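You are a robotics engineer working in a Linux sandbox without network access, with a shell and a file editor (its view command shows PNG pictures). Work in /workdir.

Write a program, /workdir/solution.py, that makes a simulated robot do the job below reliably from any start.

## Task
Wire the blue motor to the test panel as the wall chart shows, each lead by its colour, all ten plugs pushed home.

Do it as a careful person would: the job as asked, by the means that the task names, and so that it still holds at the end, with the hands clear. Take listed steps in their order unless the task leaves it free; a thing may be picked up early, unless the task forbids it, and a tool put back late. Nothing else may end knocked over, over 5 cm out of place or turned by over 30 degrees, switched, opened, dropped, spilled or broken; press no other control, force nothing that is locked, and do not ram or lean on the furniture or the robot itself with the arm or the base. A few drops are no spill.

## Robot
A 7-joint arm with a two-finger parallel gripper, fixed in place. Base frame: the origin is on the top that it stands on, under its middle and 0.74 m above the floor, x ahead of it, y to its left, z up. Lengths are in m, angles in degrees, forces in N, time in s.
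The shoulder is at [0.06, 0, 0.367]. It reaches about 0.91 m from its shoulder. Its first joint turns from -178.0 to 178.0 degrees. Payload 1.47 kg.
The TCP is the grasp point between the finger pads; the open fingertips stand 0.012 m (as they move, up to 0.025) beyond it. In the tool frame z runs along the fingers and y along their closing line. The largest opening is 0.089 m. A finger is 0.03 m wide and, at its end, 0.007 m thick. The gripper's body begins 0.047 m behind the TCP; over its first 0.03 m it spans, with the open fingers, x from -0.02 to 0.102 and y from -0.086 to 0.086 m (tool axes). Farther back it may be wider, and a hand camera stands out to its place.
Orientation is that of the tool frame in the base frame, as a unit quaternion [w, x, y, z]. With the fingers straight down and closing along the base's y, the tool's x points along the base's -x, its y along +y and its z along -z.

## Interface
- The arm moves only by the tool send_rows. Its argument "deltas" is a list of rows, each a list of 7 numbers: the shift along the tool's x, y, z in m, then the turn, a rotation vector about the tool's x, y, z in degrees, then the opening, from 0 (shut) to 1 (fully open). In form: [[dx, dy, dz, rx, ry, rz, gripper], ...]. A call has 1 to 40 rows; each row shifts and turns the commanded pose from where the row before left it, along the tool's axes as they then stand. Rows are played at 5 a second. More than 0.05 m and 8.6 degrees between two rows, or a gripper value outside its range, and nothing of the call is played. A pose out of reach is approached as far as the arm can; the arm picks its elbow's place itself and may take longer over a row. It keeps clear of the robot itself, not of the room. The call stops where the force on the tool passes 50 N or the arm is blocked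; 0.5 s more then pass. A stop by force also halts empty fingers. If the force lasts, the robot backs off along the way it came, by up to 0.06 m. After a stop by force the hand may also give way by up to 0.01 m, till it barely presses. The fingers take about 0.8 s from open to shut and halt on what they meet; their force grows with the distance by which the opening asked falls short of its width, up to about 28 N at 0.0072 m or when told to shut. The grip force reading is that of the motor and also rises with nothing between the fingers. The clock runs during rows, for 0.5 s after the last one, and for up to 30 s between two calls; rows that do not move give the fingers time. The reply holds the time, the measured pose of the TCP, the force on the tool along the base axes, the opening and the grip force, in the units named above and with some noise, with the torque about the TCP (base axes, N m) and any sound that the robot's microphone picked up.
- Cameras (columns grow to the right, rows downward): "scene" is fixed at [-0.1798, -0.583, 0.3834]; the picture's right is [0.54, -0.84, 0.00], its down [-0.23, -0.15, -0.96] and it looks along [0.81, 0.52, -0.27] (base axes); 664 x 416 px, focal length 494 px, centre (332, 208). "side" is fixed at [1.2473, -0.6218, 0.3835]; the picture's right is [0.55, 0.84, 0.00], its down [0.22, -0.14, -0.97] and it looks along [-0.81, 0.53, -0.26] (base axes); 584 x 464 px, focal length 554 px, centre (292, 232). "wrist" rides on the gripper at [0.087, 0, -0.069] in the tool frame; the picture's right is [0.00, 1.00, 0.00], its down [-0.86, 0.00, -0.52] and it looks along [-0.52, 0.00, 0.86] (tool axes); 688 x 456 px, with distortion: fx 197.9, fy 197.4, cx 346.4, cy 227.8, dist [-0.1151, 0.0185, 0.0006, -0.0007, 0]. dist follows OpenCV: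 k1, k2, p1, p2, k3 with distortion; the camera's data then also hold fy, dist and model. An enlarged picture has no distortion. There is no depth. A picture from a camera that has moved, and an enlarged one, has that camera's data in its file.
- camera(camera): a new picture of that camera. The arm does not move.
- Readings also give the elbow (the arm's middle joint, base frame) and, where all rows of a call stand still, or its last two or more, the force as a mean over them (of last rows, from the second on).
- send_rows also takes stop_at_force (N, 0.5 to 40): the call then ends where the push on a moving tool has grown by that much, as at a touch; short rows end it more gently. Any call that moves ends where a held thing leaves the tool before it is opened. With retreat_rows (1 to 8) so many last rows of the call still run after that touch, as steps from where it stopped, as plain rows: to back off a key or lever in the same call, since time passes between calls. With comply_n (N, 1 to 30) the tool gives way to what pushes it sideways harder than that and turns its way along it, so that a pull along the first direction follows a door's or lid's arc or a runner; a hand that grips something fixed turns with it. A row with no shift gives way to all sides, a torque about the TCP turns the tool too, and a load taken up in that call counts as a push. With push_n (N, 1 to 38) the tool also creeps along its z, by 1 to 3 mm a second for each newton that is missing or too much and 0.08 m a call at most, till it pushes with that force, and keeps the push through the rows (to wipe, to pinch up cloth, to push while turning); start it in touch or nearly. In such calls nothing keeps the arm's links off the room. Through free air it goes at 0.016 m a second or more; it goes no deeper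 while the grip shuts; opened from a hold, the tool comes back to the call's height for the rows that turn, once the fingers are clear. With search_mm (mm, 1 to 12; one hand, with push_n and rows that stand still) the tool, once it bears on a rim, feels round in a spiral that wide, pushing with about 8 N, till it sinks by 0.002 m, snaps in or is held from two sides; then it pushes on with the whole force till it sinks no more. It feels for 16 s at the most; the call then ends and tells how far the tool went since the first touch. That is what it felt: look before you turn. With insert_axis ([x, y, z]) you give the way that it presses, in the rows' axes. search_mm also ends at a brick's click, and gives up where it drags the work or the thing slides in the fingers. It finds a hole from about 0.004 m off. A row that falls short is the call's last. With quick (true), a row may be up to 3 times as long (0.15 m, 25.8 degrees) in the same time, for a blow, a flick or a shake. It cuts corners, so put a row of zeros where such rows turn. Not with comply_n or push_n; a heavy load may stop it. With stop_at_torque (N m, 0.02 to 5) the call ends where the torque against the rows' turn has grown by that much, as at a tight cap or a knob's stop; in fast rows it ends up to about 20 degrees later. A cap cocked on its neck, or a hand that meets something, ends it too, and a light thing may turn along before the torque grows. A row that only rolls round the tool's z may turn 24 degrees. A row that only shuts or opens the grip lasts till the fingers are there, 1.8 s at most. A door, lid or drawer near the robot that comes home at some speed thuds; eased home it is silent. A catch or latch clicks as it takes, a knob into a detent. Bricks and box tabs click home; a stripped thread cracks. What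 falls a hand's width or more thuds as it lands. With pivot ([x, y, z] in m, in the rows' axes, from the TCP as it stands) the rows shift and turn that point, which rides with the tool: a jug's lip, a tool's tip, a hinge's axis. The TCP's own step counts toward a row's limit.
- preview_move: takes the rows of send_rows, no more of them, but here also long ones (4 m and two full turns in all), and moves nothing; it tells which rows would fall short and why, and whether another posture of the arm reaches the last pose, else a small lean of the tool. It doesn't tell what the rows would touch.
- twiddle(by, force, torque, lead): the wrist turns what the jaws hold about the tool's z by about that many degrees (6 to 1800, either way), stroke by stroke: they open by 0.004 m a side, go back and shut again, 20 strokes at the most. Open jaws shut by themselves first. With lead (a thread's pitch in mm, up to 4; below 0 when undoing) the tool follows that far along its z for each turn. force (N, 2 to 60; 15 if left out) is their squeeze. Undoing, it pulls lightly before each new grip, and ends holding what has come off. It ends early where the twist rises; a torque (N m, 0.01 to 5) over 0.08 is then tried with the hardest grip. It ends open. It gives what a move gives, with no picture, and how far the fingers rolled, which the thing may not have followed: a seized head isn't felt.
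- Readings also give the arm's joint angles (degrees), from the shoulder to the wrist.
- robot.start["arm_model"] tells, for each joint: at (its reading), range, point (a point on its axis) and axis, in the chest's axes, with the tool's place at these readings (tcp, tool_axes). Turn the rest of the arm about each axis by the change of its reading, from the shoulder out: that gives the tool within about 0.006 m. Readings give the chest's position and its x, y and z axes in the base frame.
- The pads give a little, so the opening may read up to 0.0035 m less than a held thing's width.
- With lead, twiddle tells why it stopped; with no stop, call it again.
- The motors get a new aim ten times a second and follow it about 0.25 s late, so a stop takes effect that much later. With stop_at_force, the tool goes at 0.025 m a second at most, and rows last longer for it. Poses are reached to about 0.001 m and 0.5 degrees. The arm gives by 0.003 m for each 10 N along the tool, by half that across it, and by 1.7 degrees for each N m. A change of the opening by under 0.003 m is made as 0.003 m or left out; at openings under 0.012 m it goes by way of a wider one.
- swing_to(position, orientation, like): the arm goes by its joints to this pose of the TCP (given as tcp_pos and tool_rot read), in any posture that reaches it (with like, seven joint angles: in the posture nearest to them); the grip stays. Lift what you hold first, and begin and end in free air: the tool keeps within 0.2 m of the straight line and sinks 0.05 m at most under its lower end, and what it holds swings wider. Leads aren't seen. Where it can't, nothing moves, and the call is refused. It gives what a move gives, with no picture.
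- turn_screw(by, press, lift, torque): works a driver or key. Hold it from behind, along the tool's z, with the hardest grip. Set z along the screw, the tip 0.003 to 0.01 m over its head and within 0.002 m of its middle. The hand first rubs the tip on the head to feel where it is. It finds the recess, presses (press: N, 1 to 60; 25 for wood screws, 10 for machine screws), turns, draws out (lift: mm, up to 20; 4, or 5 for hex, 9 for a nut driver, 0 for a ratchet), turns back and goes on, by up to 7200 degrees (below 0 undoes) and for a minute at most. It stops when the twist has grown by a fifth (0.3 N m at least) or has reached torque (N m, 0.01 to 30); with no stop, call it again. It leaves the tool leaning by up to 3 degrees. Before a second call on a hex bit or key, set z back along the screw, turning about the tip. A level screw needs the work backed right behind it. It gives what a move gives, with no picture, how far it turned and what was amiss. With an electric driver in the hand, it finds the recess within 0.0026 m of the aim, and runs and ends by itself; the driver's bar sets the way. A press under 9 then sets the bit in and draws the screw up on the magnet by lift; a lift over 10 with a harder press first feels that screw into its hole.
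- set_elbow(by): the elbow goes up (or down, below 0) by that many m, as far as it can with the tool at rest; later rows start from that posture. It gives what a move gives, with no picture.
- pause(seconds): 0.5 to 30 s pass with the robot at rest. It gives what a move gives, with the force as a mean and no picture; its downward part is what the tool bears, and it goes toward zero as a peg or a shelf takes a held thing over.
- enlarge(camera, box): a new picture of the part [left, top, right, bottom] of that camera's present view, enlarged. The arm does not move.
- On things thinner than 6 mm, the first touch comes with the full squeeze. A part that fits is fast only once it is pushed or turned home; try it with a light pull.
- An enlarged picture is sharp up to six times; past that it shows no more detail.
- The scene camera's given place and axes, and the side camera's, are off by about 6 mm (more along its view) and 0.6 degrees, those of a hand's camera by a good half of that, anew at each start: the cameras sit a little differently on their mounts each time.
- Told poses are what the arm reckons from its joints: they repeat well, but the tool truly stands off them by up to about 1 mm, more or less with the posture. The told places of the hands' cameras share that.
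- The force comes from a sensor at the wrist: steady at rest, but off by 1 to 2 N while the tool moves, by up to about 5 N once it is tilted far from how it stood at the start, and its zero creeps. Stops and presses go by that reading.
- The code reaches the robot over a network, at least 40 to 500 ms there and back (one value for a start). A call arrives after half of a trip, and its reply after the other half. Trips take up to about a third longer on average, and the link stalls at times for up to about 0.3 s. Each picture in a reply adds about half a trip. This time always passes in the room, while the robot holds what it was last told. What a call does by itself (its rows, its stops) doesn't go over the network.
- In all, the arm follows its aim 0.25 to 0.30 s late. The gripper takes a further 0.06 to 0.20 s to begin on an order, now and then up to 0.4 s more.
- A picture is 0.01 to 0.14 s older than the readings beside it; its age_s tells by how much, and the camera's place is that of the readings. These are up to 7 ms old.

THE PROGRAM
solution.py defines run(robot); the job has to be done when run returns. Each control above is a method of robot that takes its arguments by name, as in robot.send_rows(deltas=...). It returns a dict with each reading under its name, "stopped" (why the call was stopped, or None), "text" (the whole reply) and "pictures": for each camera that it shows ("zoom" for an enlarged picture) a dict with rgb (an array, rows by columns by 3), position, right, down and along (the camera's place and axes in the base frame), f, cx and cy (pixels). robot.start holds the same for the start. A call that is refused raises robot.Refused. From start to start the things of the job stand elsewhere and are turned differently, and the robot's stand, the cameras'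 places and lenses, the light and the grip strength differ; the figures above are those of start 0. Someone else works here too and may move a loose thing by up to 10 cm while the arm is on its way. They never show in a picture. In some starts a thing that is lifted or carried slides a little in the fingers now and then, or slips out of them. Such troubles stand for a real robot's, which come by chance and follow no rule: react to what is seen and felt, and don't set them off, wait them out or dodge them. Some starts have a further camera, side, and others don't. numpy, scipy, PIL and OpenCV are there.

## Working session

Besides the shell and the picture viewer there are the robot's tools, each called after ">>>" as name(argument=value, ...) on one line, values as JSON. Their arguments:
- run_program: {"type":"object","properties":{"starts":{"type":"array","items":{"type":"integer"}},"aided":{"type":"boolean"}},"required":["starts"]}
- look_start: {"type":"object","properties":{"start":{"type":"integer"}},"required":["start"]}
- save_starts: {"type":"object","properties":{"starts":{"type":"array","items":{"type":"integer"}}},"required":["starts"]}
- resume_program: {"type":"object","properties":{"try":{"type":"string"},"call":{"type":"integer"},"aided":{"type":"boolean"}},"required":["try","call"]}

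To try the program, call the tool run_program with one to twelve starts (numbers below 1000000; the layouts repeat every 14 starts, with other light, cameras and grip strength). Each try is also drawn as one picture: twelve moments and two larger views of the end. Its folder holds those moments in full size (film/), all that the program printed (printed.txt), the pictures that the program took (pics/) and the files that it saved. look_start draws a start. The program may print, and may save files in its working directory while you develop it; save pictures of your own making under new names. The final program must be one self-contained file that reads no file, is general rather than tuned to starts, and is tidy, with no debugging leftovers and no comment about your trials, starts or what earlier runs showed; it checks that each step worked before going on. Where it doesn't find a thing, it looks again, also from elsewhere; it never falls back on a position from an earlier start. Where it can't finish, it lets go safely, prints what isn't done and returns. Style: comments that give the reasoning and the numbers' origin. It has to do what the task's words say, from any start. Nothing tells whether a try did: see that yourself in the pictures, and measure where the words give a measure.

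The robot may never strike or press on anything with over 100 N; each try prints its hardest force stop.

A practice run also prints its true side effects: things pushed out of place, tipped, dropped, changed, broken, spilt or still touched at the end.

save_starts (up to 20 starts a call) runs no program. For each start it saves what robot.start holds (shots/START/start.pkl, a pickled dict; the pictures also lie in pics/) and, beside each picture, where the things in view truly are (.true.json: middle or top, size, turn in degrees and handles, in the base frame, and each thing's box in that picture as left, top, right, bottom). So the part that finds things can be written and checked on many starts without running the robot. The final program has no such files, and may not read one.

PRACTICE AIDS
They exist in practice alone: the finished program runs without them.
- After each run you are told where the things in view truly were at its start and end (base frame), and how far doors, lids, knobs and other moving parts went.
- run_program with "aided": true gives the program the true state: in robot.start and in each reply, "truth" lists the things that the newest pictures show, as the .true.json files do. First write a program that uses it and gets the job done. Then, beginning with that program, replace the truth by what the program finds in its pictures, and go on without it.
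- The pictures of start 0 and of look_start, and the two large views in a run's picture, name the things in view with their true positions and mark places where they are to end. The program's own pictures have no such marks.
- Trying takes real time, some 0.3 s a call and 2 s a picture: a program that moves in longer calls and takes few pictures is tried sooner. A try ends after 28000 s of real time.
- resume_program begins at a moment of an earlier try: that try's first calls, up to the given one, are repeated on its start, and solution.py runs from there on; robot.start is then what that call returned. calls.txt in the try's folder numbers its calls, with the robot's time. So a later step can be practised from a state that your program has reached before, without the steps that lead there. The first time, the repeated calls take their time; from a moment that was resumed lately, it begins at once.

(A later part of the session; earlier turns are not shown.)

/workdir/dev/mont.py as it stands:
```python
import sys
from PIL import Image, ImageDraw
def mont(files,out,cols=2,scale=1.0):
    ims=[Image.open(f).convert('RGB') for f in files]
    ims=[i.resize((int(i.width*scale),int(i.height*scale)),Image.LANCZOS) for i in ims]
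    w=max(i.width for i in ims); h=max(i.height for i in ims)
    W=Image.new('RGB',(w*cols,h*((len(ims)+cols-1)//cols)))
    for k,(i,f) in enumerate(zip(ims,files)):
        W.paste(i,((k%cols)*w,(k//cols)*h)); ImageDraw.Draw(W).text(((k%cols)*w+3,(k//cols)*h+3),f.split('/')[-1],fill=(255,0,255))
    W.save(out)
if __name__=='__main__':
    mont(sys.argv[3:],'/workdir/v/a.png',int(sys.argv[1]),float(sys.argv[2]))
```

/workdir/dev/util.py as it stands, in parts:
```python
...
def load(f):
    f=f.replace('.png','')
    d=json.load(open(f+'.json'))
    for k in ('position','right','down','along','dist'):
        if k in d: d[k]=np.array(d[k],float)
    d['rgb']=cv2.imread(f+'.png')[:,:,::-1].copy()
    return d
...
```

>>> run_program(starts=[0])

```text
start 0: the program ran to its end; ended at 49 s after 38 calls; force stops 0; side effects: none; picture: runs/005_start0/film.png
truly, at the start (base frame, m): red test lead middle [0.574, -0.255, 0.003]; red plug middle [0.344, -0.266, 0.006], turned -88.0 degrees; red plug middle [0.805, -0.252, 0.006], turned -98.0 degrees; black test lead middle [0.504, -0.243, 0.005]; black plug middle [0.273, -0.239, 0.006], turned 90.0 degrees; black plug middle [0.733, -0.268, 0.006], turned -91.0 degrees; yellow test lead middle [0.584, -0.173, 0.003]; yellow plug middle [0.353, -0.157, 0.006], turned -105.0 degrees; yellow plug middle [0.814, -0.177, 0.006], turned -150.0 degrees; blue test lead middle [0.473, -0.173, 0.004]; blue plug middle [0.244, -0.191, 0.006], turned 92.0 degrees; blue plug middle [0.699, -0.129, 0.006], turned -79.0 degrees; green test lead middle [0.618, -0.063, 0.003]; green plug middle [0.386, -0.038, 0.006], turned -153.0 degrees; green plug middle [0.85, -0.086, 0.006], turned -116.0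 degrees
truly, at the end (base frame, m): red test lead middle [0.574, -0.255, 0.003]; red plug middle [0.344, -0.266, 0.006], turned -88.0 degrees; red plug middle [0.805, -0.252, 0.006], turned -98.0 degrees; black test lead middle [0.504, -0.243, 0.005]; black plug middle [0.273, -0.239, 0.006], turned 90.0 degrees; black plug middle [0.733, -0.268, 0.006], turned -91.0 degrees; yellow test lead middle [0.584, -0.173, 0.003]; yellow plug middle [0.353, -0.157, 0.007], turned -90.0 degrees; yellow plug middle [0.814, -0.177, 0.007], turned -88.0 degrees; blue test lead middle [0.502, -0.148, 0.019]; blue plug middle [0.381, -0.023, 0.062], turned 73.0 degrees; blue plug middle [0.713, -0.13, 0.007], turned -81.0 degrees; green test lead middle [0.618, -0.063, 0.003]; green plug middle [0.386, -0.038, 0.006], turned -153.0 degrees; green plug middle [0.85, -0.086, 0.006], turned -116.0 degrees; grey test panel middle [0.35, 0.065, 0.07], turned -2.0 degrees
the row's line, as far along as the tool got"]
 [ 257.4 -189.4   27.5] err [-0.5  0.4 -0.2] [-0.   0.2  0.2] [0.2, -0.1, -0.1] 0.0268  []
grip 0 0.0132 27.4 [0.2, 0.0, 0.0]
 [ 257.4 -189.5   27.5] err [-0.5  0.3 -0.2] [-0.1  0.2  0.2] [0.2, 0.0, 0.0] 0.0132  []
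centre in tool [-1.11342755e-02 -7.65214609e-05  2.23345484e-02]
 [378.6 -93.9  81.1] err [ 0.1  0.7 -0.2] [-0.  -0.1  0. ] [0.1, -0.2, -0.3] 0.0132  []
 [379.6 -59.5  81.7] err [-0.1  1.1  0.4] [-0.  -0.1  0. ] [0.3, -0.1, -0.1] 0.0132  []
 [379.5 -57.8  81.3] err [-0.3  0.8 -0. ] [-0.  -0.1  0. ] [0.0, -0.2, -0.3] 0.0132  []
 [380.1 -56.   81.7] err [0.3 0.6 0.4] [-0.  -0.1  0. ] [-0.1, -0.3, -0.4] 0.0132  []
 [379.9 -54.5  81.9] err [-0.   0.1  0.6] [-0.  -0.1  0. ] [-0.2, -1.9, 0.6] 0.0128  []
 [379.7 -53.5  82.7] err [-0.3 -0.9  1.4] [-0.1 -0.1  0. ] [-0.4, -4.8, 1.6] 0.0128  []
 [380.4 -50.4  82.6] err [0.4 0.2 1.3] [-0.  -0.1  0.2] [1.2, -2.0, 0.6] 0.0128  []
 [380.2 -49.6  82.5] err [ 0.1 -1.   1.2] [-0.  -0.1  0. ] [-0.8, -5.6, 2.6] 0.0128  []
 [380.3 -48.8  82.4] err [ 0.1 -2.2  1.1] [-0.2 -0.  -0.1] [-1.3, -8.1, 2.4] 0.0128  []
 [380.4 -45.6  82.5] err [ 0.1 -1.   1.2] [-0.1 -0.1 -0.1] [-0.5, -5.3, 2.4] 0.0128  []
 [380.4 -43.6  82.6] err [ 0.1 -1.   1.3] [-0.  -0.1  0. ] [-1.0, -5.9, 2.7] 0.0128  []
 [380.4 -43.1  82.7] err [ 0.  -2.5  1.4] [-0.2 -0.1 -0.1] [-1.4, -8.8, 2.8] 0.0128  []
 [380.6 -42.3  82.6] err [ 0.1 -3.7  1.3] [-0.3 -0.  -0.2] [-1.9, -11.8, 2.9] 0.0128  []
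 [380.4 -41.9  82.7] err [-0.1 -5.3  1.4] [-0.4 -0.3 -0.4] [-1.2, -14.7, 1.8] 0.0128  []
 [380.1 -41.5  82.8] err [-0.5 -6.9  1.5] [-0.7 -0.2 -0.5] [-1.7, -17.7, 1.9] 0.0128  []
 [379.9 -40.8  83.1] err [-0.8 -8.2  1.8] [-0.8 -0.2 -0.7] [-1.5, -21.2, 1.7] 0.0128  []
 [380.4 -36.5  83. ] err [-0.3 -5.9  1.7] [-0.7 -0.2 -0.4] [-0.8, -16.5, 1.7] 0.0128  ['heard: snap']
 [380.4 -36.5  83. ] err [-0.4 -7.9  1.7] [-0.8 -0.2 -0.5] [-2.1, -20.9, 1.9] 0.0128  []
 [380.4 -36.4  83.2] err [-0.5 -9.8  1.9] [-1.  -0.2 -0.7] [-2.1, -25.5, 1.6] 0.0132  []
 [380.4 -36.3  83.3] err [ -0.6 -11.7   2. ] [-1.1 -0.2 -0.8] [-2.7, -29.0, 1.4] 0.0132  []
 [380.3 -34.9  83.3] err [ -0.7 -12.3   2. ] [-1.3 -0.3 -0.9] [-2.3, -31.6, 0.4] 0.0132  []
 [380.5 -35.2  83. ] err [ 0.2 -0.3 -0.3] [-0.7 -0.2 -0. ] [3.1, -3.8, -4.1] 0.0128  []
grip 0.25 0.022 0.1 [-0.1, -0.3, -0.1]
 [380.4 -35.1  82.9] err [ 0.1 -0.2 -0.4] [-0.7 -0.2 -0. ] [-0.1, -0.3, -0.1] 0.022  []
 [380.  -34.3 113.9] err [-0.3  0.6  0.6] [-0.2  0.  -0.1] [-0.2, -0.3, -0.2] 0.022  []
```

```bash
cd /workdir/runs/005_start0/pics; head -5 ../printed.txt | cut -c1-200; python3 /workdir/dev/mont.py 3 0.9 $(ls *_zoom.png | tail -7)
```

```text
swing [-41.5 -14.9   0.  164.5  -7.7  34.7 -41.4] [-40.0, -14.8, -1.6, 164.4, -8.8, 34.8, -40.6] [-0.1  0.3 -0.8] 4.3
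grip 0.3 0.0268 0.0 [0.1, -0.1, 0.0]
 [ 257.5 -190.1   32.3] err [-0.4 -0.6 -0.2] [-0.   0.3  0.2] [0.0, -0.4, 0.3] 0.0268  []
 [ 257.9 -189.8   26.5] err [0. 0. 0.] [-0.1  0.2  0.2] [0.4, -0.1, 0.1] 0.0268 stopped in row 5: the force on ["stopped in row 5: the force on the tool changed by as much as was asked; the commanded 
 [ 257.4 -189.4   27.5] err [-0.5  0.4 -0.2] [-0.   0.2  0.2] [0.2, -0.1, -0.1] 0.0268  []
```

View /workdir/v/a.png

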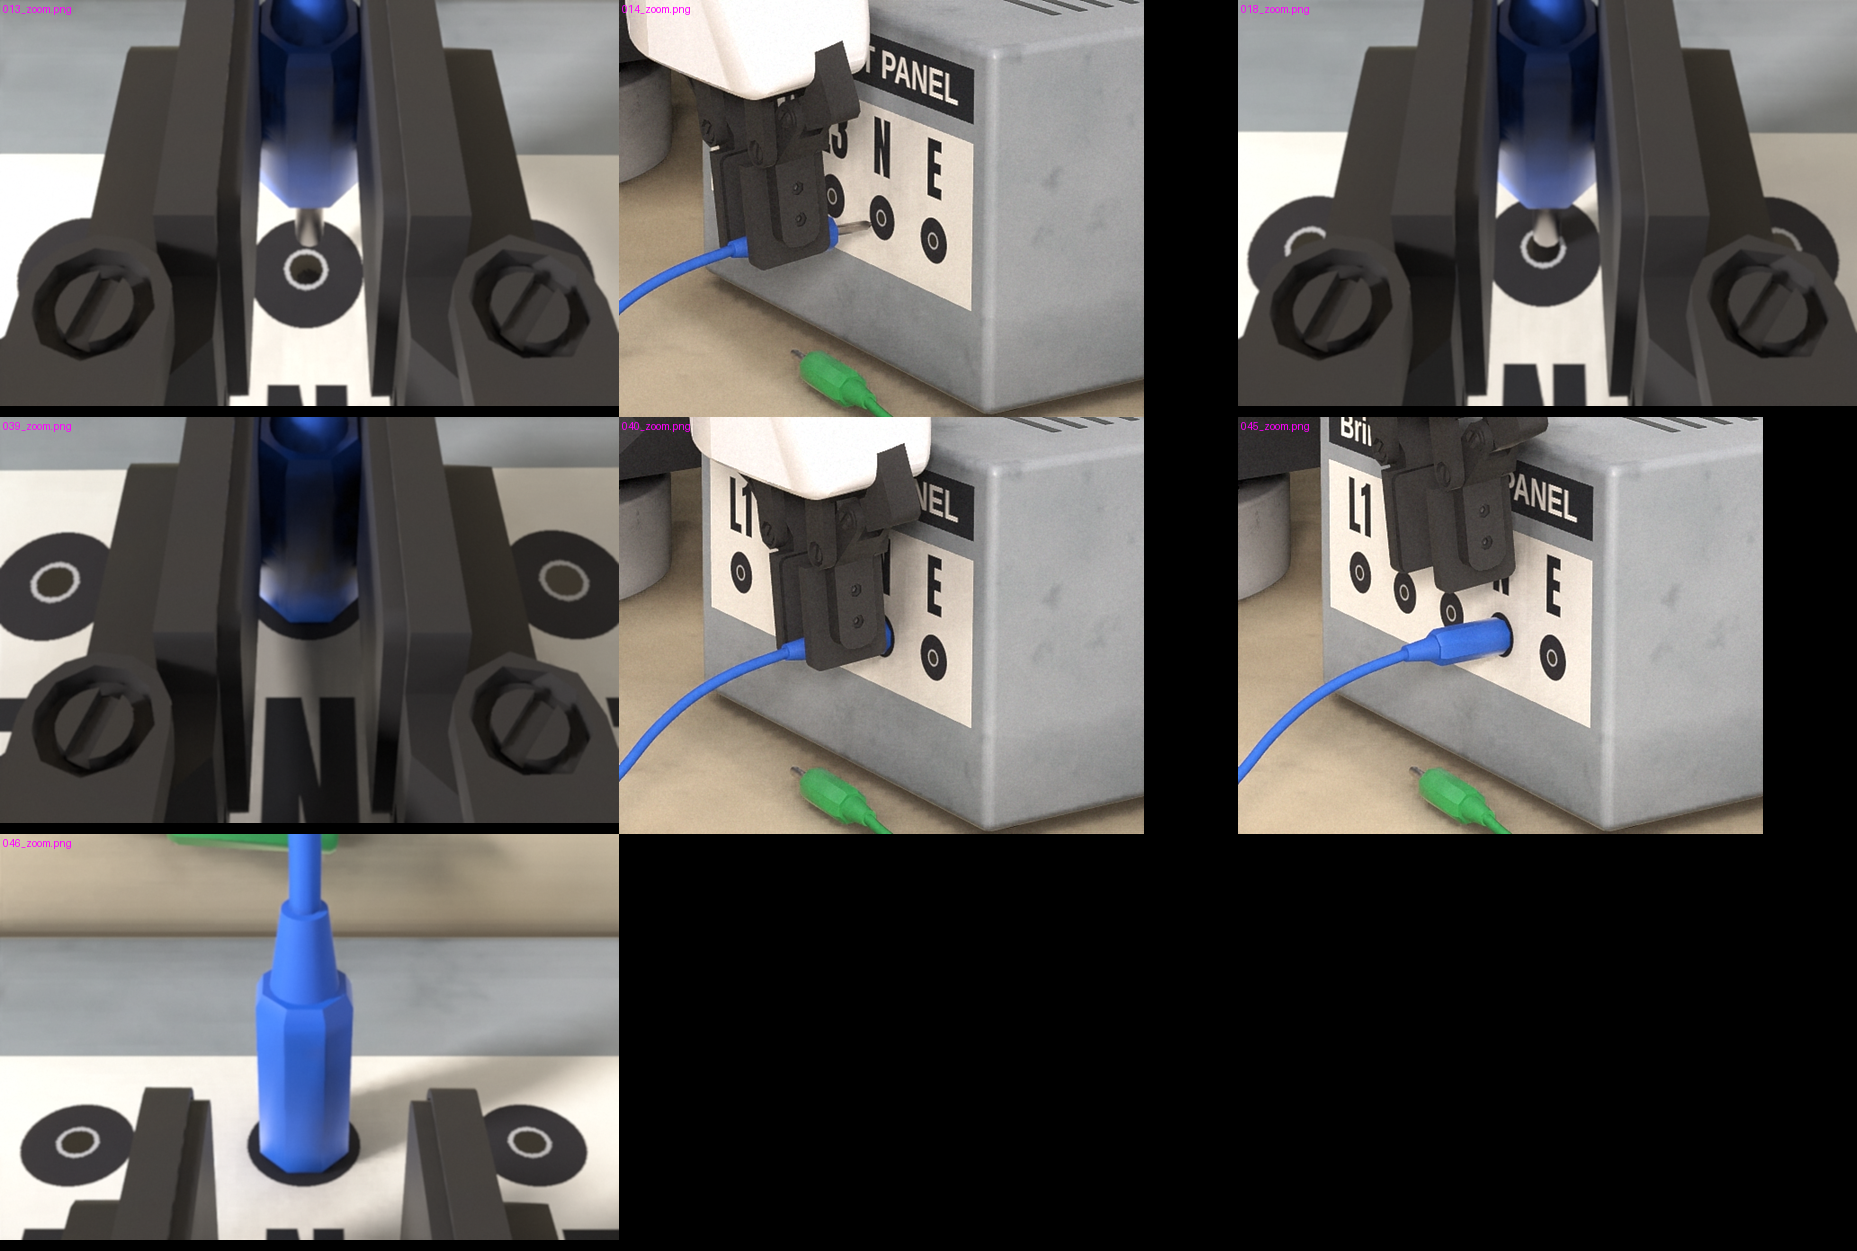

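>>> save_starts(starts=[20,21,22,23,24,25,26,27,28,29,30,31,32,33,34,35,36,37,38,39])

```text
shots/20: start.pkl, pics/000_scene.true.json, pics/000_wrist.true.json, pics/000_side.true.json
shots/21: start.pkl, pics/000_scene.true.json, pics/000_wrist.true.json, pics/000_side.true.json
shots/22: start.pkl, pics/000_scene.true.json, pics/000_wrist.true.json, pics/000_side.true.json
shots/23: start.pkl, pics/000_scene.true.json, pics/000_wrist.true.json, pics/000_side.true.json
shots/24: start.pkl, pics/000_scene.true.json, pics/000_wrist.true.json, pics/000_side.true.json
shots/25: start.pkl, pics/000_scene.true.json, pics/000_wrist.true.json, pics/000_side.true.json
shots/26: start.pkl, pics/000_scene.true.json, pics/000_wrist.true.json, pics/000_side.true.json
shots/27: start.pkl, pics/000_scene.true.json, pics/000_wrist.true.json, pics/000_side.true.json
shots/28: start.pkl, pics/000_scene.true.json, pics/000_wrist.true.json, pics/000_side.true.json
shots/29: start.pkl, pics/000_scene.true.json, pics/000_wrist.true.json, pics/000_side.true.json
shots/30: start.pkl, pics/000_scene.true.json, pics/000_wrist.true.json, pics/000_side.true.json
shots/31: start.pkl, pics/000_scene.true.json, pics/000_wrist.true.json, pics/000_side.true.json
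shots/32: start.pkl, pics/000_scene.true.json, pics/000_wrist.true.json, pics/000_side.true.json
shots/33: start.pkl, pics/000_scene.true.json, pics/000_wrist.true.json, pics/000_side.true.json
shots/34: start.pkl, pics/000_scene.true.json, pics/000_wrist.true.json, pics/000_side.true.json
shots/35: start.pkl, pics/000_scene.true.json, pics/000_wrist.true.json, pics/000_side.true.json
shots/36: start.pkl, pics/000_scene.true.json, pics/000_wrist.true.json, pics/000_side.true.json
shots/37: start.pkl, pics/000_scene.true.json, pics/000_wrist.true.json, pics/000_side.true.json
shots/38: start.pkl, pics/000_scene.true.json, pics/000_wrist.true.json, pics/000_side.true.json
shots/39: start.pkl, pics/000_scene.true.json, pics/000_wrist.true.json, pics/000_side.true.json
```

>>> save_starts(starts=[40,41,42,43,44,45,46,47,48,49,50,51,52,53,54,55,56,57,58,59])

```text
shots/40: start.pkl, pics/000_scene.true.json, pics/000_wrist.true.json, pics/000_side.true.json
shots/41: start.pkl, pics/000_scene.true.json, pics/000_wrist.true.json, pics/000_side.true.json
shots/42: start.pkl, pics/000_scene.true.json, pics/000_wrist.true.json, pics/000_side.true.json
shots/43: start.pkl, pics/000_scene.true.json, pics/000_wrist.true.json, pics/000_side.true.json
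shots/44: start.pkl, pics/000_scene.true.json, pics/000_wrist.true.json, pics/000_side.true.json
shots/45: start.pkl, pics/000_scene.true.json, pics/000_wrist.true.json, pics/000_side.true.json
shots/46: start.pkl, pics/000_scene.true.json, pics/000_wrist.true.json, pics/000_side.true.json
shots/47: start.pkl, pics/000_scene.true.json, pics/000_wrist.true.json, pics/000_side.true.json
shots/48: start.pkl, pics/000_scene.true.json, pics/000_wrist.true.json, pics/000_side.true.json
shots/49: start.pkl, pics/000_scene.true.json, pics/000_wrist.true.json, pics/000_side.true.json
shots/50: start.pkl, pics/000_scene.true.json, pics/000_wrist.true.json, pics/000_side.true.json
shots/51: start.pkl, pics/000_scene.true.json, pics/000_wrist.true.json, pics/000_side.true.json
shots/52: start.pkl, pics/000_scene.true.json, pics/000_wrist.true.json, pics/000_side.true.json
shots/53: start.pkl, pics/000_scene.true.json, pics/000_wrist.true.json, pics/000_side.true.json
shots/54: start.pkl, pics/000_scene.true.json, pics/000_wrist.true.json, pics/000_side.true.json
shots/55: start.pkl, pics/000_scene.true.json, pics/000_wrist.true.json, pics/000_side.true.json
shots/56: start.pkl, pics/000_scene.true.json, pics/000_wrist.true.json, pics/000_side.true.json
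shots/57: start.pkl, pics/000_scene.true.json, pics/000_wrist.true.json, pics/000_side.true.json
shots/58: start.pkl, pics/000_scene.true.json, pics/000_wrist.true.json, pics/000_side.true.json
shots/59: start.pkl, pics/000_scene.true.json, pics/000_wrist.true.json, pics/000_side.true.json
```

```bash
cd /workdir; python3 - <<'EOF'
from PIL import Image, ImageDraw
W=Image.new('RGB',(332*6,208*7))
for i,s in enumerate(range(18,60)):
    im=Image.open(f'shots/{s}/pics/000_scene.png').resize((332,208),Image.LANCZOS)
    ImageDraw.Draw(im).text((2,2),str(s),fill=(255,0,255))
    W.paste(im,((i%6)*332,(i//6)*208))
W.save('v/a.png')
EOF
```

```text
(no output)
```

View /workdir/v/a.png

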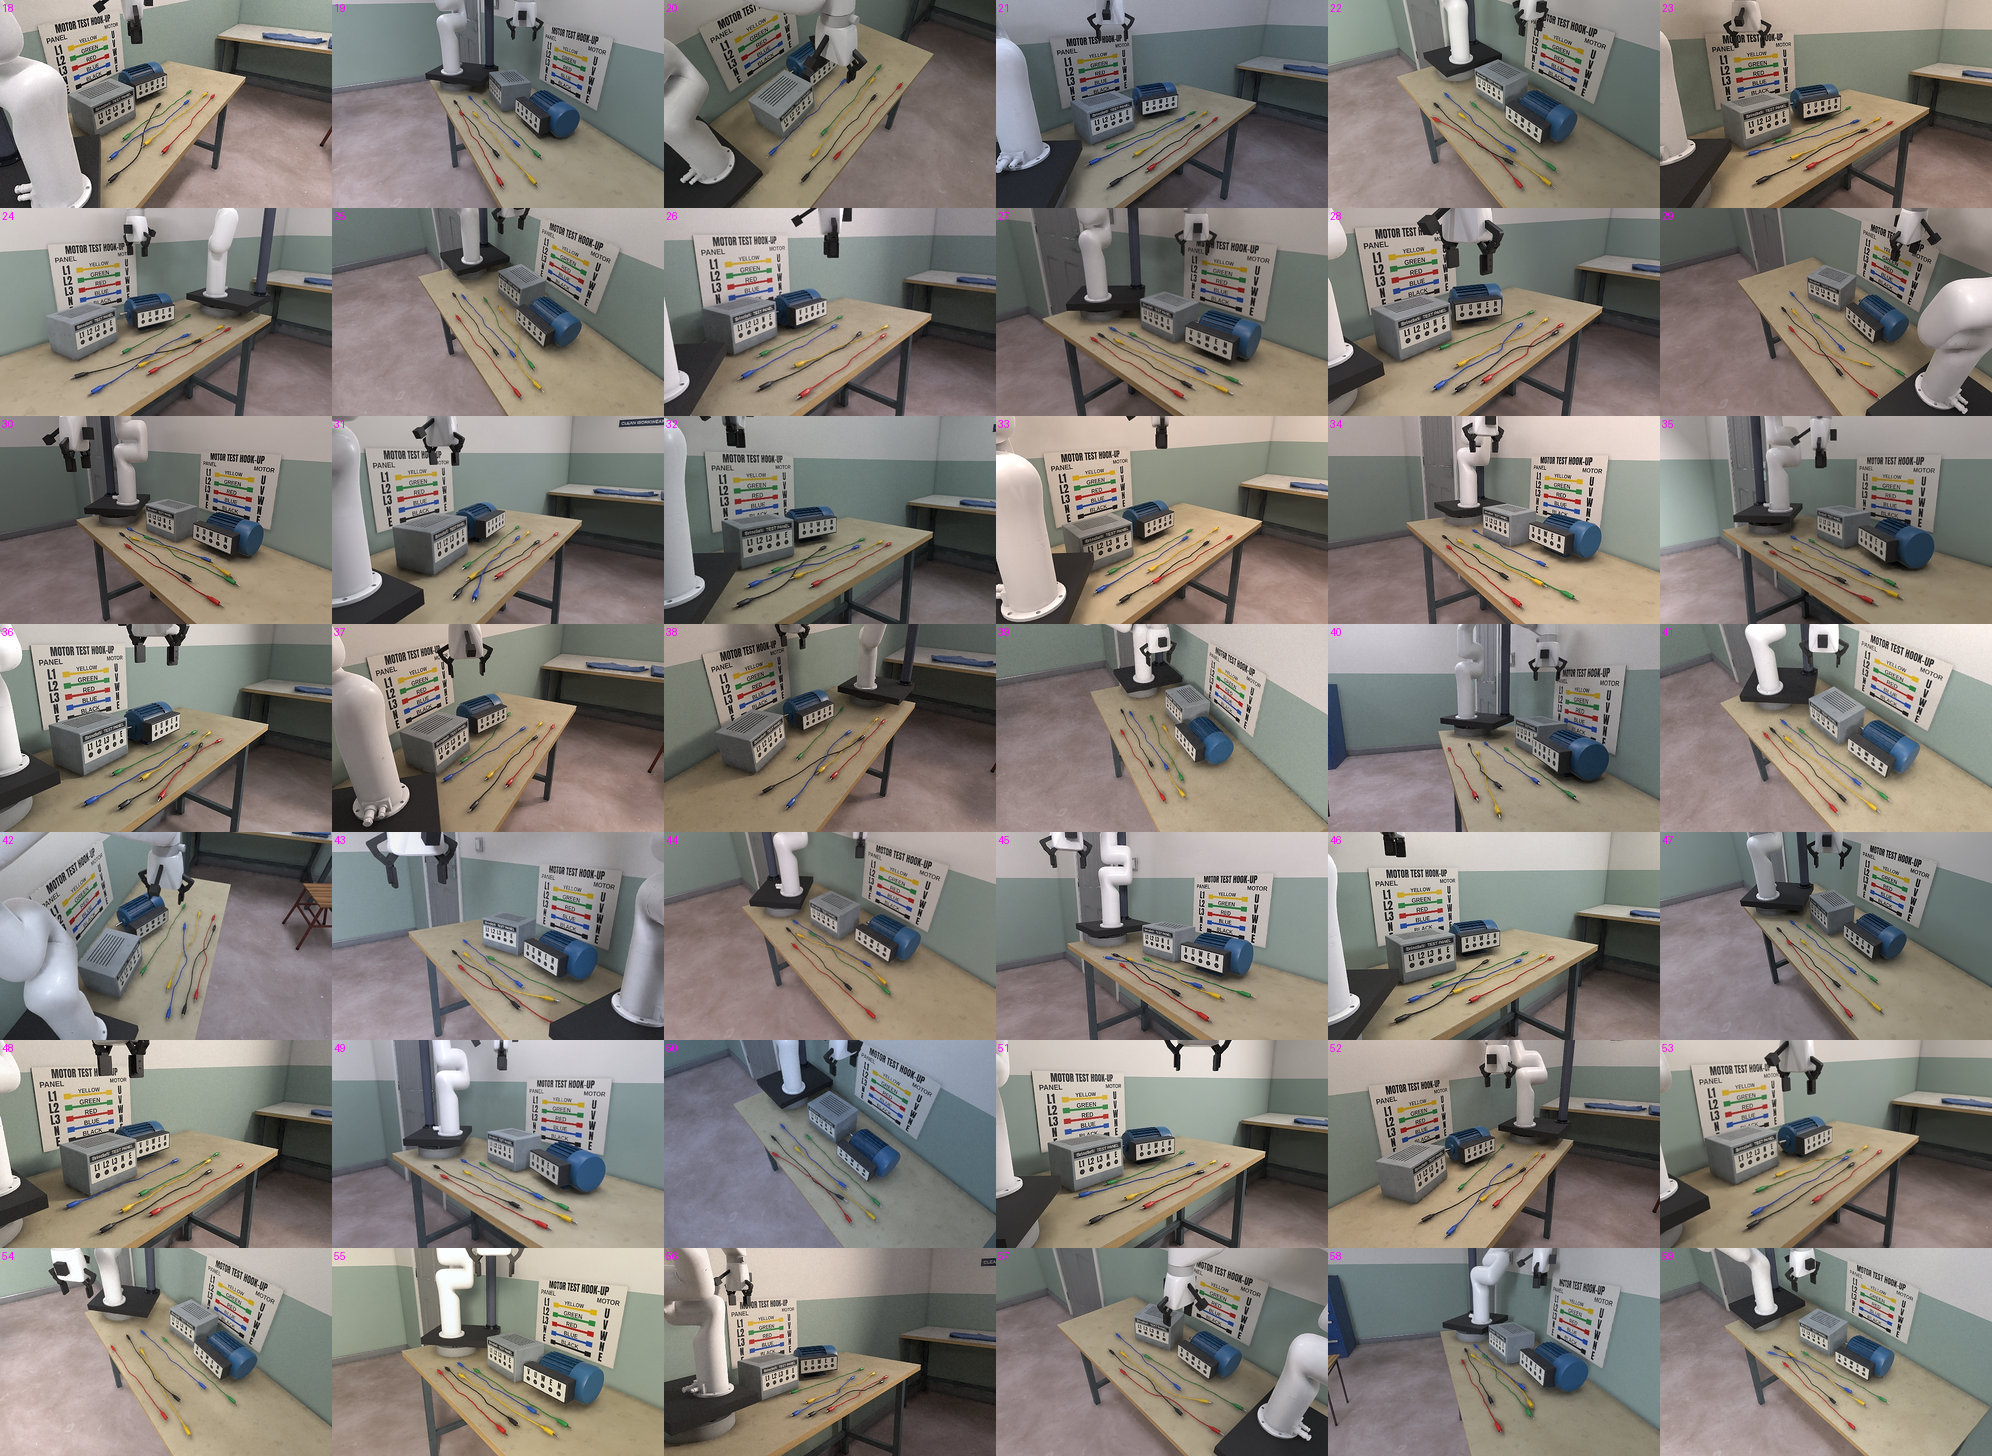

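```bash
mkdir -p /workdir/src; cd /workdir; cat > src/00_head.py <<'EOF'
"""Wire the blue motor to the test panel as the wall chart shows.

Plan: find the bench in the first pictures; find both rows of sockets with the hand camera, which
also calibrates that camera; read the chart; then, plug by plug, map the leads from above, take a
plug, carry it to its socket and push it in until it snaps. A plug that lies badly is first pulled
to a better place by its cable. Lengths are in m, angles in radians, forces in N.
"""
import itertools
from dataclasses import dataclass, field

import cv2
import numpy as np
from scipy import ndimage
from scipy.optimize import least_squares, linear_sum_assignment
from scipy.spatial import cKDTree
from scipy.spatial.transform import Rotation

UP = np.array([0.0, 0.0, 1.0])
DEG = np.pi / 180
COLOURS = ("red", "green", "blue", "yellow", "black")

# Sizes of the parts, measured in enlarged pictures. A plug is a pin, an eight-sided body and a
# tapered boot; its place is its middle, 0.030 m behind the pin's tip.
PLUG_RADIUS = 0.0065
PLUG_TIP, PLUG_FRONT, PLUG_REAR, PLUG_END = 0.030, 0.012, -0.018, -0.030
CABLE_RADIUS = 0.0022
LEAD_LENGTH = 0.466          # from plug middle to plug middle, laid straight
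SOCKET_HEIGHT = 0.062
SOCKET_PITCH = 0.0344
RING_RADIUS = 0.0085         # the dark ring printed round each socket
DEVICE_TOP = 0.14

# The robot's own base plate, which overhangs the bench: x range, y range, z range.
BASE_PLATE = ((-0.15, 0.145), (-0.145, 0.235), (0.0, 0.10))
SHOULDER = np.array([0.06, 0.0, 0.367])


class Trouble(Exception):
    """A step did not work; the message says which."""


def wrap(angle):
    return (angle + np.pi) % (2 * np.pi) - np.pi


def heading(yaw):
    return np.array([np.cos(yaw), np.sin(yaw), 0.0])


def yaw_of(vector):
    return float(np.arctan2(vector[1], vector[0]))


def at_height(point, z):
    return np.array([point[0], point[1], z], float)


def turn(rotation_vector):
    return cv2.Rodrigues(np.asarray(rotation_vector, float))[0]


def tool_axes(yaw, lean):
    """The tool pointing down with its -x (the side away from the hand camera) towards yaw, and its
    fingertips swung that way by lean. A held plug's pin then points towards yaw."""
    ahead = heading(yaw)
    z = ahead * np.sin(lean) - UP * np.cos(lean)
    x = -ahead * np.cos(lean) - UP * np.sin(lean)
    return np.column_stack([x, np.cross(z, x), z])


EOF
cat > src/10_picture.py <<'EOF'
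# ------------------------------------------------------------------------------------- pictures

class Picture:
    """A picture and its camera. mount corrects the told camera: a shift and a turn in its axes."""

    def __init__(self, data, mount=None):
        self.data = data
        self.rgb = data["rgb"]
        self.height, self.width = self.rgb.shape[:2]
        self.focal = np.array([data["f"], data.get("fy", data["f"])], float)
        self.centre = np.array([data["cx"], data["cy"]], float)
        self.dist = np.array(data["dist"], float) if data.get("dist") is not None else None
        self.position = np.array(data["position"], float)
        self.axes = np.column_stack([data["right"], data["down"], data["along"]]).astype(float)
        if mount is not None:
            self.position = self.position + self.axes @ mount[:3]
            self.axes = self.axes @ turn(mount[3:])
        self.hidden = np.zeros((self.height, self.width), np.uint8)   # where the hand is in the way

    def project(self, points):
        """Pixels of points; those behind the camera land far outside the picture."""
        local = (np.asarray(points, float) - self.position) @ self.axes
        depth = local[..., 2:]
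        xy = np.where(depth > 1e-3, local[..., :2] / np.maximum(depth, 1e-3), 20.0)
        if self.dist is not None:
            k1, k2, p1, p2, k3 = self.dist
            x, y = xy[..., 0], xy[..., 1]
            r2 = x * x + y * y
            k = 1 + r2 * (k1 + r2 * (k2 + r2 * k3))
            xy = np.stack([x * k + 2 * p1 * x * y + p2 * (r2 + 2 * x * x),
                           y * k + p1 * (r2 + 2 * y * y) + 2 * p2 * x * y], -1)
        return xy * self.focal + self.centre

    def rays(self, pixels):
        xy = (np.asarray(pixels, float).reshape(-1, 2) - self.centre) / self.focal
        if self.dist is not None:
            xy = cv2.undistortPointsIter(xy[:, None], np.eye(3), self.dist, None, None,
                                         (cv2.TERM_CRITERIA_COUNT, 30, 0))[:, 0]
        return np.column_stack([xy, np.ones(len(xy))]) @ self.axes.T

    def on_plane(self, pixels, point, normal):
        """Where the pixels' rays meet a plane; NaN where they run away from it."""
        rays = self.rays(pixels)
        reach = (np.asarray(point) - self.position) @ normal / (rays @ normal + 1e-12)
        return self.position + rays * np.where(reach > 0, reach, np.nan)[:, None]

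    def at_level(self, pixels, z):
        return self.on_plane(pixels, z * UP, UP)

    def sample(self, points):
        """The colours seen at a grid of points, and which of them are in view."""
        pixels = np.clip(self.project(points), -1e4, 1e4).astype(np.float32)
        colours = cv2.remap(self.rgb.astype(np.float32), pixels, None, cv2.INTER_LINEAR)
        seen = cv2.remap(1 - self.hidden, pixels, None, cv2.INTER_NEAREST) > 0
        seen &= (pixels[..., 0] > 1) & (pixels[..., 0] < self.width - 2)
        seen &= (pixels[..., 1] > 1) & (pixels[..., 1] < self.height - 2)
        return colours, seen

    def outline(self, corners):
        """The mask of a convex solid given by its corners."""
        mask = np.zeros((self.height, self.width), np.uint8)
        pixels = np.clip(self.project(corners), -2e4, 2e4)
        cv2.fillConvexPoly(mask, cv2.convexHull(np.round(pixels).astype(np.int32)), 1)
        return mask


def grid(origin, first, second, first_range, second_range, step):
    """Points of a plane: the columns run along first, the rows along second."""
    a = np.arange(first_range[0], first_range[1] + step / 2, step)
    b = np.arange(second_range[0], second_range[1] + step / 2, step)
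    return origin + a[None, :, None] * first + b[:, None, None] * second


def box_corners(ranges):
    return np.array(list(itertools.product(*ranges)), float)


def disc(diameter):
    size = int(diameter) // 2 * 2 + 1
    return cv2.getStructuringElement(cv2.MORPH_ELLIPSE, (size, size))


def log_colour(rgb):
    """In logarithms a colour cast or a shadow is a constant to subtract; the 10 keeps the grain
    of dark pixels from passing for colour."""
    return np.log(np.asarray(rgb, np.float32) + 10)


def warmth(logs):
    """Yellow against blue: the bench top has more of it than anything else of its size."""
    return (logs[..., 0] + logs[..., 1]) / 2 - logs[..., 2]


EOF
cat > src/20_bench.py <<'EOF'
# ------------------------------------------------------------------------------------ the bench

@dataclass
class Bench:
    """The work's frame: centre lies among the leads; seen by someone who faces the wall, inward
    runs to the wall and along to the right."""
    centre: np.ndarray
    yaw: float

    @property
    def inward(self):
        return heading(self.yaw)

    @property
    def along(self):
        return heading(self.yaw - np.pi / 2)

    def point(self, along, inward, z):
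        return at_height(self.centre + along * self.along + inward * self.inward, z)


def find_bench(picture):
    """A rough Bench from an overview, or None: the leads are thin coloured lines on the warm bench
    top and lie along it, and the big blue motor stands on the wall's side of them."""
    ground = log_colour(cv2.medianBlur(picture.rgb, 21))
    contrast = log_colour(cv2.GaussianBlur(picture.rgb, (0, 0), 0.7)) - ground
    warm = warmth(ground)
    bench_warmth = np.percentile(warm, 93)
    top = cv2.erode((warm > bench_warmth - 0.11).astype(np.uint8), disc(5)) > 0
    leads = []
    for channel, least in ((0, 0.30), (1, 0.14), (2, 0.25)):
        others = np.delete(contrast, channel, axis=2).max(axis=2)
        rows, columns = np.nonzero(top & (contrast[..., channel] - others > least))
        if len(rows) < 25:
            continue
        points = picture.at_level(np.column_stack([columns, rows]), CABLE_RADIUS)
        points = points[np.linalg.norm(points, axis=1) < 1.05]
        # One point for each 0.01 m, so that the end nearer to the camera weighs no more.
        cells = np.unique(np.round(points / 0.01), axis=0) * 0.01
        if len(cells) >= 15:
            cells = cells[np.linalg.norm(cells - np.median(cells, axis=0), axis=1) < 0.33]
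        if len(cells) >= 15:
            leads.append(cells)
    if len(leads) < 2:
        return None
    centre = np.mean([cells.mean(axis=0) for cells in leads], axis=0)
    spread = sum(np.cov(cells[:, :2].T) for cells in leads)
    sizes, directions = np.linalg.eigh(spread)
    if sizes[1] < 0.08 ** 2 * len(leads) or sizes[0] > 0.25 * sizes[1]:
        return None
    rows, columns = np.nonzero((warm < bench_warmth - 0.62) & (ground[..., 1] > ground[..., 0] + 0.15))
    if len(rows) < 100:
        return None
    motor = picture.at_level(np.column_stack([columns, rows]), 0.09)
    motor = motor[np.linalg.norm(motor - centre, axis=1) < 0.45]
    if len(motor) < 100:
        return None
    inward = np.append(directions[:, 0], 0.0)
    inward *= np.sign((np.median(motor, axis=0) - centre) @ inward)
    return Bench(at_height(centre, 0.0), yaw_of(inward))


EOF
cat > dev/build.sh <<'EOF'
#!/bin/bash
# builds dev/lib.py (all of src) and solution.py (src + optional extra files)
cd /workdir; cat src/*.py > dev/lib.py; cat src/*.py "$@" > solution.py; python3 -m py_compile solution.py && rm -rf __pycache__
EOF
chmod +x dev/build.sh; dev/build.sh; cat > dev/t_bench.py <<'EOF'
import sys,pickle,json; sys.path.insert(0,'/workdir/dev')
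from lib import *
bad=0
for s in range(60):
    st=pickle.load(open(f'/workdir/shots/{s}/start.pkl','rb'))
    T={}
    for c in st['pictures']:
        for t in json.load(open(f'/workdir/shots/{s}/pics/000_{c}.true.json'))['things']:
            if 'lead' in t['name']: T[t['name']]=t['centre']
    c0=np.mean(list(T.values()),axis=0)
    y0={0:90,3:90,6:90,8:90,11:90,1:-90,10:-90,2:45,7:45,9:45}.get(s%14,135)
    out=[]
    for c,p in st['pictures'].items():
        b=find_bench(Picture(p))
        out.append(f'{c} '+('None' if b is None else f'{(b.centre-c0)@b.along*100:4.0f} {(b.centre-c0)@b.inward*100:4.0f} {np.degrees(wrap(b.yaw-y0*DEG)):4.0f}'))
    print(s,' | '.join(out))
EOF
python3 dev/t_bench.py | column -c 200
```

```text
bash: column: command not found
Exception ignored on flushing sys.stdout:
BrokenPipeError: [Errno 32] Broken pipe
```

```bash
cd /workdir; python3 dev/t_bench.py | sed 's/  */ /g' | paste - - 
```

```text
0 scene 5 4 6 | wrist None | side 0 2 1	1 scene 1 2 5 | wrist 2 -28 -176 | side 3 2 7
2 scene 4 -0 7 | wrist 2 0 6 | side 3 -0 8	3 scene 1 1 5 | wrist -4 -38 -170 | side 0 -1 6
4 scene 1 0 -0 | wrist None | side 1 -0 -3	5 scene -3 3 -0 | wrist None | side -1 2 0
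6 scene 6 1 -2 | wrist None | side 6 1 1	7 scene -3 3 0 | wrist -8 2 0 | side 4 4 1
8 scene 1 -0 5 | wrist None | side 2 1 4	9 scene 2 3 -1 | wrist -2 1 -6 | side 2 3 -1
10 scene 1 2 5 | wrist 4 0 5 | side -0 -0 4	11 scene -3 1 -1 | wrist -8 24 -6 | side 0 -2 0
12 scene -1 3 7 | wrist None | side -2 4 8	13 scene -2 0 3 | wrist -2 1 1 | side -1 1 1
14 scene -7 3 4 | wrist 1 -33 -174 | side 2 3 4	15 scene -5 1 5 | wrist 3 1 9 | side -3 3 5
16 scene 4 1 5 | wrist -10 5 9 | side 3 1 5	17 scene 1 -0 4 | wrist None | side 0 -0 5
18 scene None | wrist 1 0 -1 | side 2 -1 -1	19 scene -0 1 0 | wrist None | side 1 2 2
20 scene 7 2 0 | wrist 1 -41 -179 | side 3 1 1	21 scene 2 2 0 | wrist 2 2 -6 | side None
22 scene -3 1 4 | wrist -7 -2 6 | side 1 2 5	23 scene 8 6 3 | wrist 8 -3 -11 | side 3 4 -2
24 scene 5 2 10 | wrist 11 -3 -3 | side 1 -1 7	25 scene 1 -1 -1 | wrist None | side 0 -1 -2
26 scene -2 3 5 | wrist -8 3 4 | side -2 4 4	27 scene -1 -1 5 | wrist None | side 2 2 2
28 scene 6 5 5 | wrist -1 -34 -175 | side -0 2 1	29 scene 3 1 6 | wrist 5 2 5 | side 4 2 7
30 scene 3 -2 8 | wrist None | side 4 1 6	31 scene 4 1 7 | wrist -0 -31 -173 | side 1 1 8
32 scene 4 0 4 | wrist None | side -2 0 -3	33 scene 0 2 1 | wrist -2 6 2 | side -2 0 -1
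34 scene 7 2 3 | wrist 5 -40 -179 | side 6 1 5	35 scene -1 2 3 | wrist -5 1 -2 | side 2 2 -3
36 scene 2 2 5 | wrist -6 1 5 | side -3 1 5	37 scene 1 1 -0 | wrist -4 1 -4 | side 0 3 -1
38 scene 4 1 6 | wrist None | side -0 1 5	39 scene -1 -1 -1 | wrist -5 -1 -1 | side 2 1 1
40 scene 2 3 4 | wrist None | side None	41 scene -1 2 1 | wrist 2 23 2 | side -3 1 0
42 scene -2 1 0 | wrist -6 -52 -176 | side None	43 scene -2 2 4 | wrist 8 5 8 | side -1 2 6
44 scene 3 1 8 | wrist -8 0 7 | side 4 0 6	45 scene 2 1 10 | wrist 2 -31 -170 | side -1 -0 6
46 scene 4 1 2 | wrist None | side 1 -1 -2	47 scene -1 2 2 | wrist -3 7 2 | side 4 1 -2
48 scene 5 0 2 | wrist None | side 6 1 -1	49 scene -2 2 -0 | wrist -2 1 -2 | side 2 2 -3
50 scene -6 1 9 | wrist -6 1 5 | side 1 2 6	51 scene 10 6 4 | wrist -7 -3 -10 | side 0 3 -1
52 scene 0 -2 5 | wrist 4 1 5 | side -1 0 4	53 scene -0 0 -1 | wrist 0 -27 176 | side -1 -1 -2
54 scene -1 3 4 | wrist 1 3 4 | side 1 4 4	55 scene -4 1 1 | wrist -11 2 2 | side 1 1 1
56 scene 7 5 8 | wrist None | side 0 1 0	57 scene -0 2 6 | wrist -1 2 5 | side 4 2 7
58 scene 1 1 4 | wrist 6 22 5 | side -0 1 6	59 scene 1 1 6 | wrist -2 -24 -172 | side 2 0 4
```

```bash
cd /workdir; python3 - <<'EOF'
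import re
s=open('src/20_bench.py').read()
s=s.replace('''    bench_warmth = np.percentile(warm, 93)
    top = cv2.erode((warm > bench_warmth - 0.11).astype(np.uint8), disc(5)) > 0
''','''    bench_warmth = np.percentile(warm, 96)
    top = largest_part(warm > bench_warmth - 0.12)
    top = cv2.erode(cv2.morphologyEx(top.astype(np.uint8), cv2.MORPH_CLOSE, disc(15)), disc(5)) > 0
''')
open('src/20_bench.py','w').write(s)
s=open('src/10_picture.py').read()
s=s.replace('''def log_colour(rgb):''','''def largest_part(mask):
    count, labels, stats, _ = cv2.connectedComponentsWithStats(mask.astype(np.uint8))
    return labels == 1 + np.argmax(stats[1:, cv2.CC_STAT_AREA]) if count > 1 else labels > 0


def log_colour(rgb):''')
open('src/10_picture.py','w').write(s)
EOF
dev/build.sh; python3 dev/t_bench.py | sed 's/  */ /g' > /tmp/o.txt; grep -E "scene None|side None|-1[67][0-9]| 1[67][0-9]| [2-9][0-9] |-[2-9][0-9] " /tmp/o.txt; python3 - <<'EOF'
import sys,pickle; sys.path.insert(0,'/workdir/dev')
from lib import *
out=[]
for s,c in [(18,'scene'),(21,'side'),(40,'side'),(42,'side')]:
    p=Picture(pickle.load(open(f'/workdir/shots/{s}/start.pkl','rb'))['pictures'][c])
    warm=warmth(log_colour(cv2.medianBlur(p.rgb,21))); bw=np.percentile(warm,96); top=largest_part(warm>bw-0.12)
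    im=p.rgb.copy(); im[~top]//=3; out.append(cv2.resize(im,(480,330)))
cv2.imwrite('/workdir/v/a.png',np.hstack(out)[:,:,::-1])
EOF
```

```text
21 scene 1 2 -0 | wrist 4 1 -9 | side None
42 scene -3 2 2 | wrist -3 2 1 | side None
43 scene -1 2 3 | wrist 25 -0 11 | side -2 2 5
```

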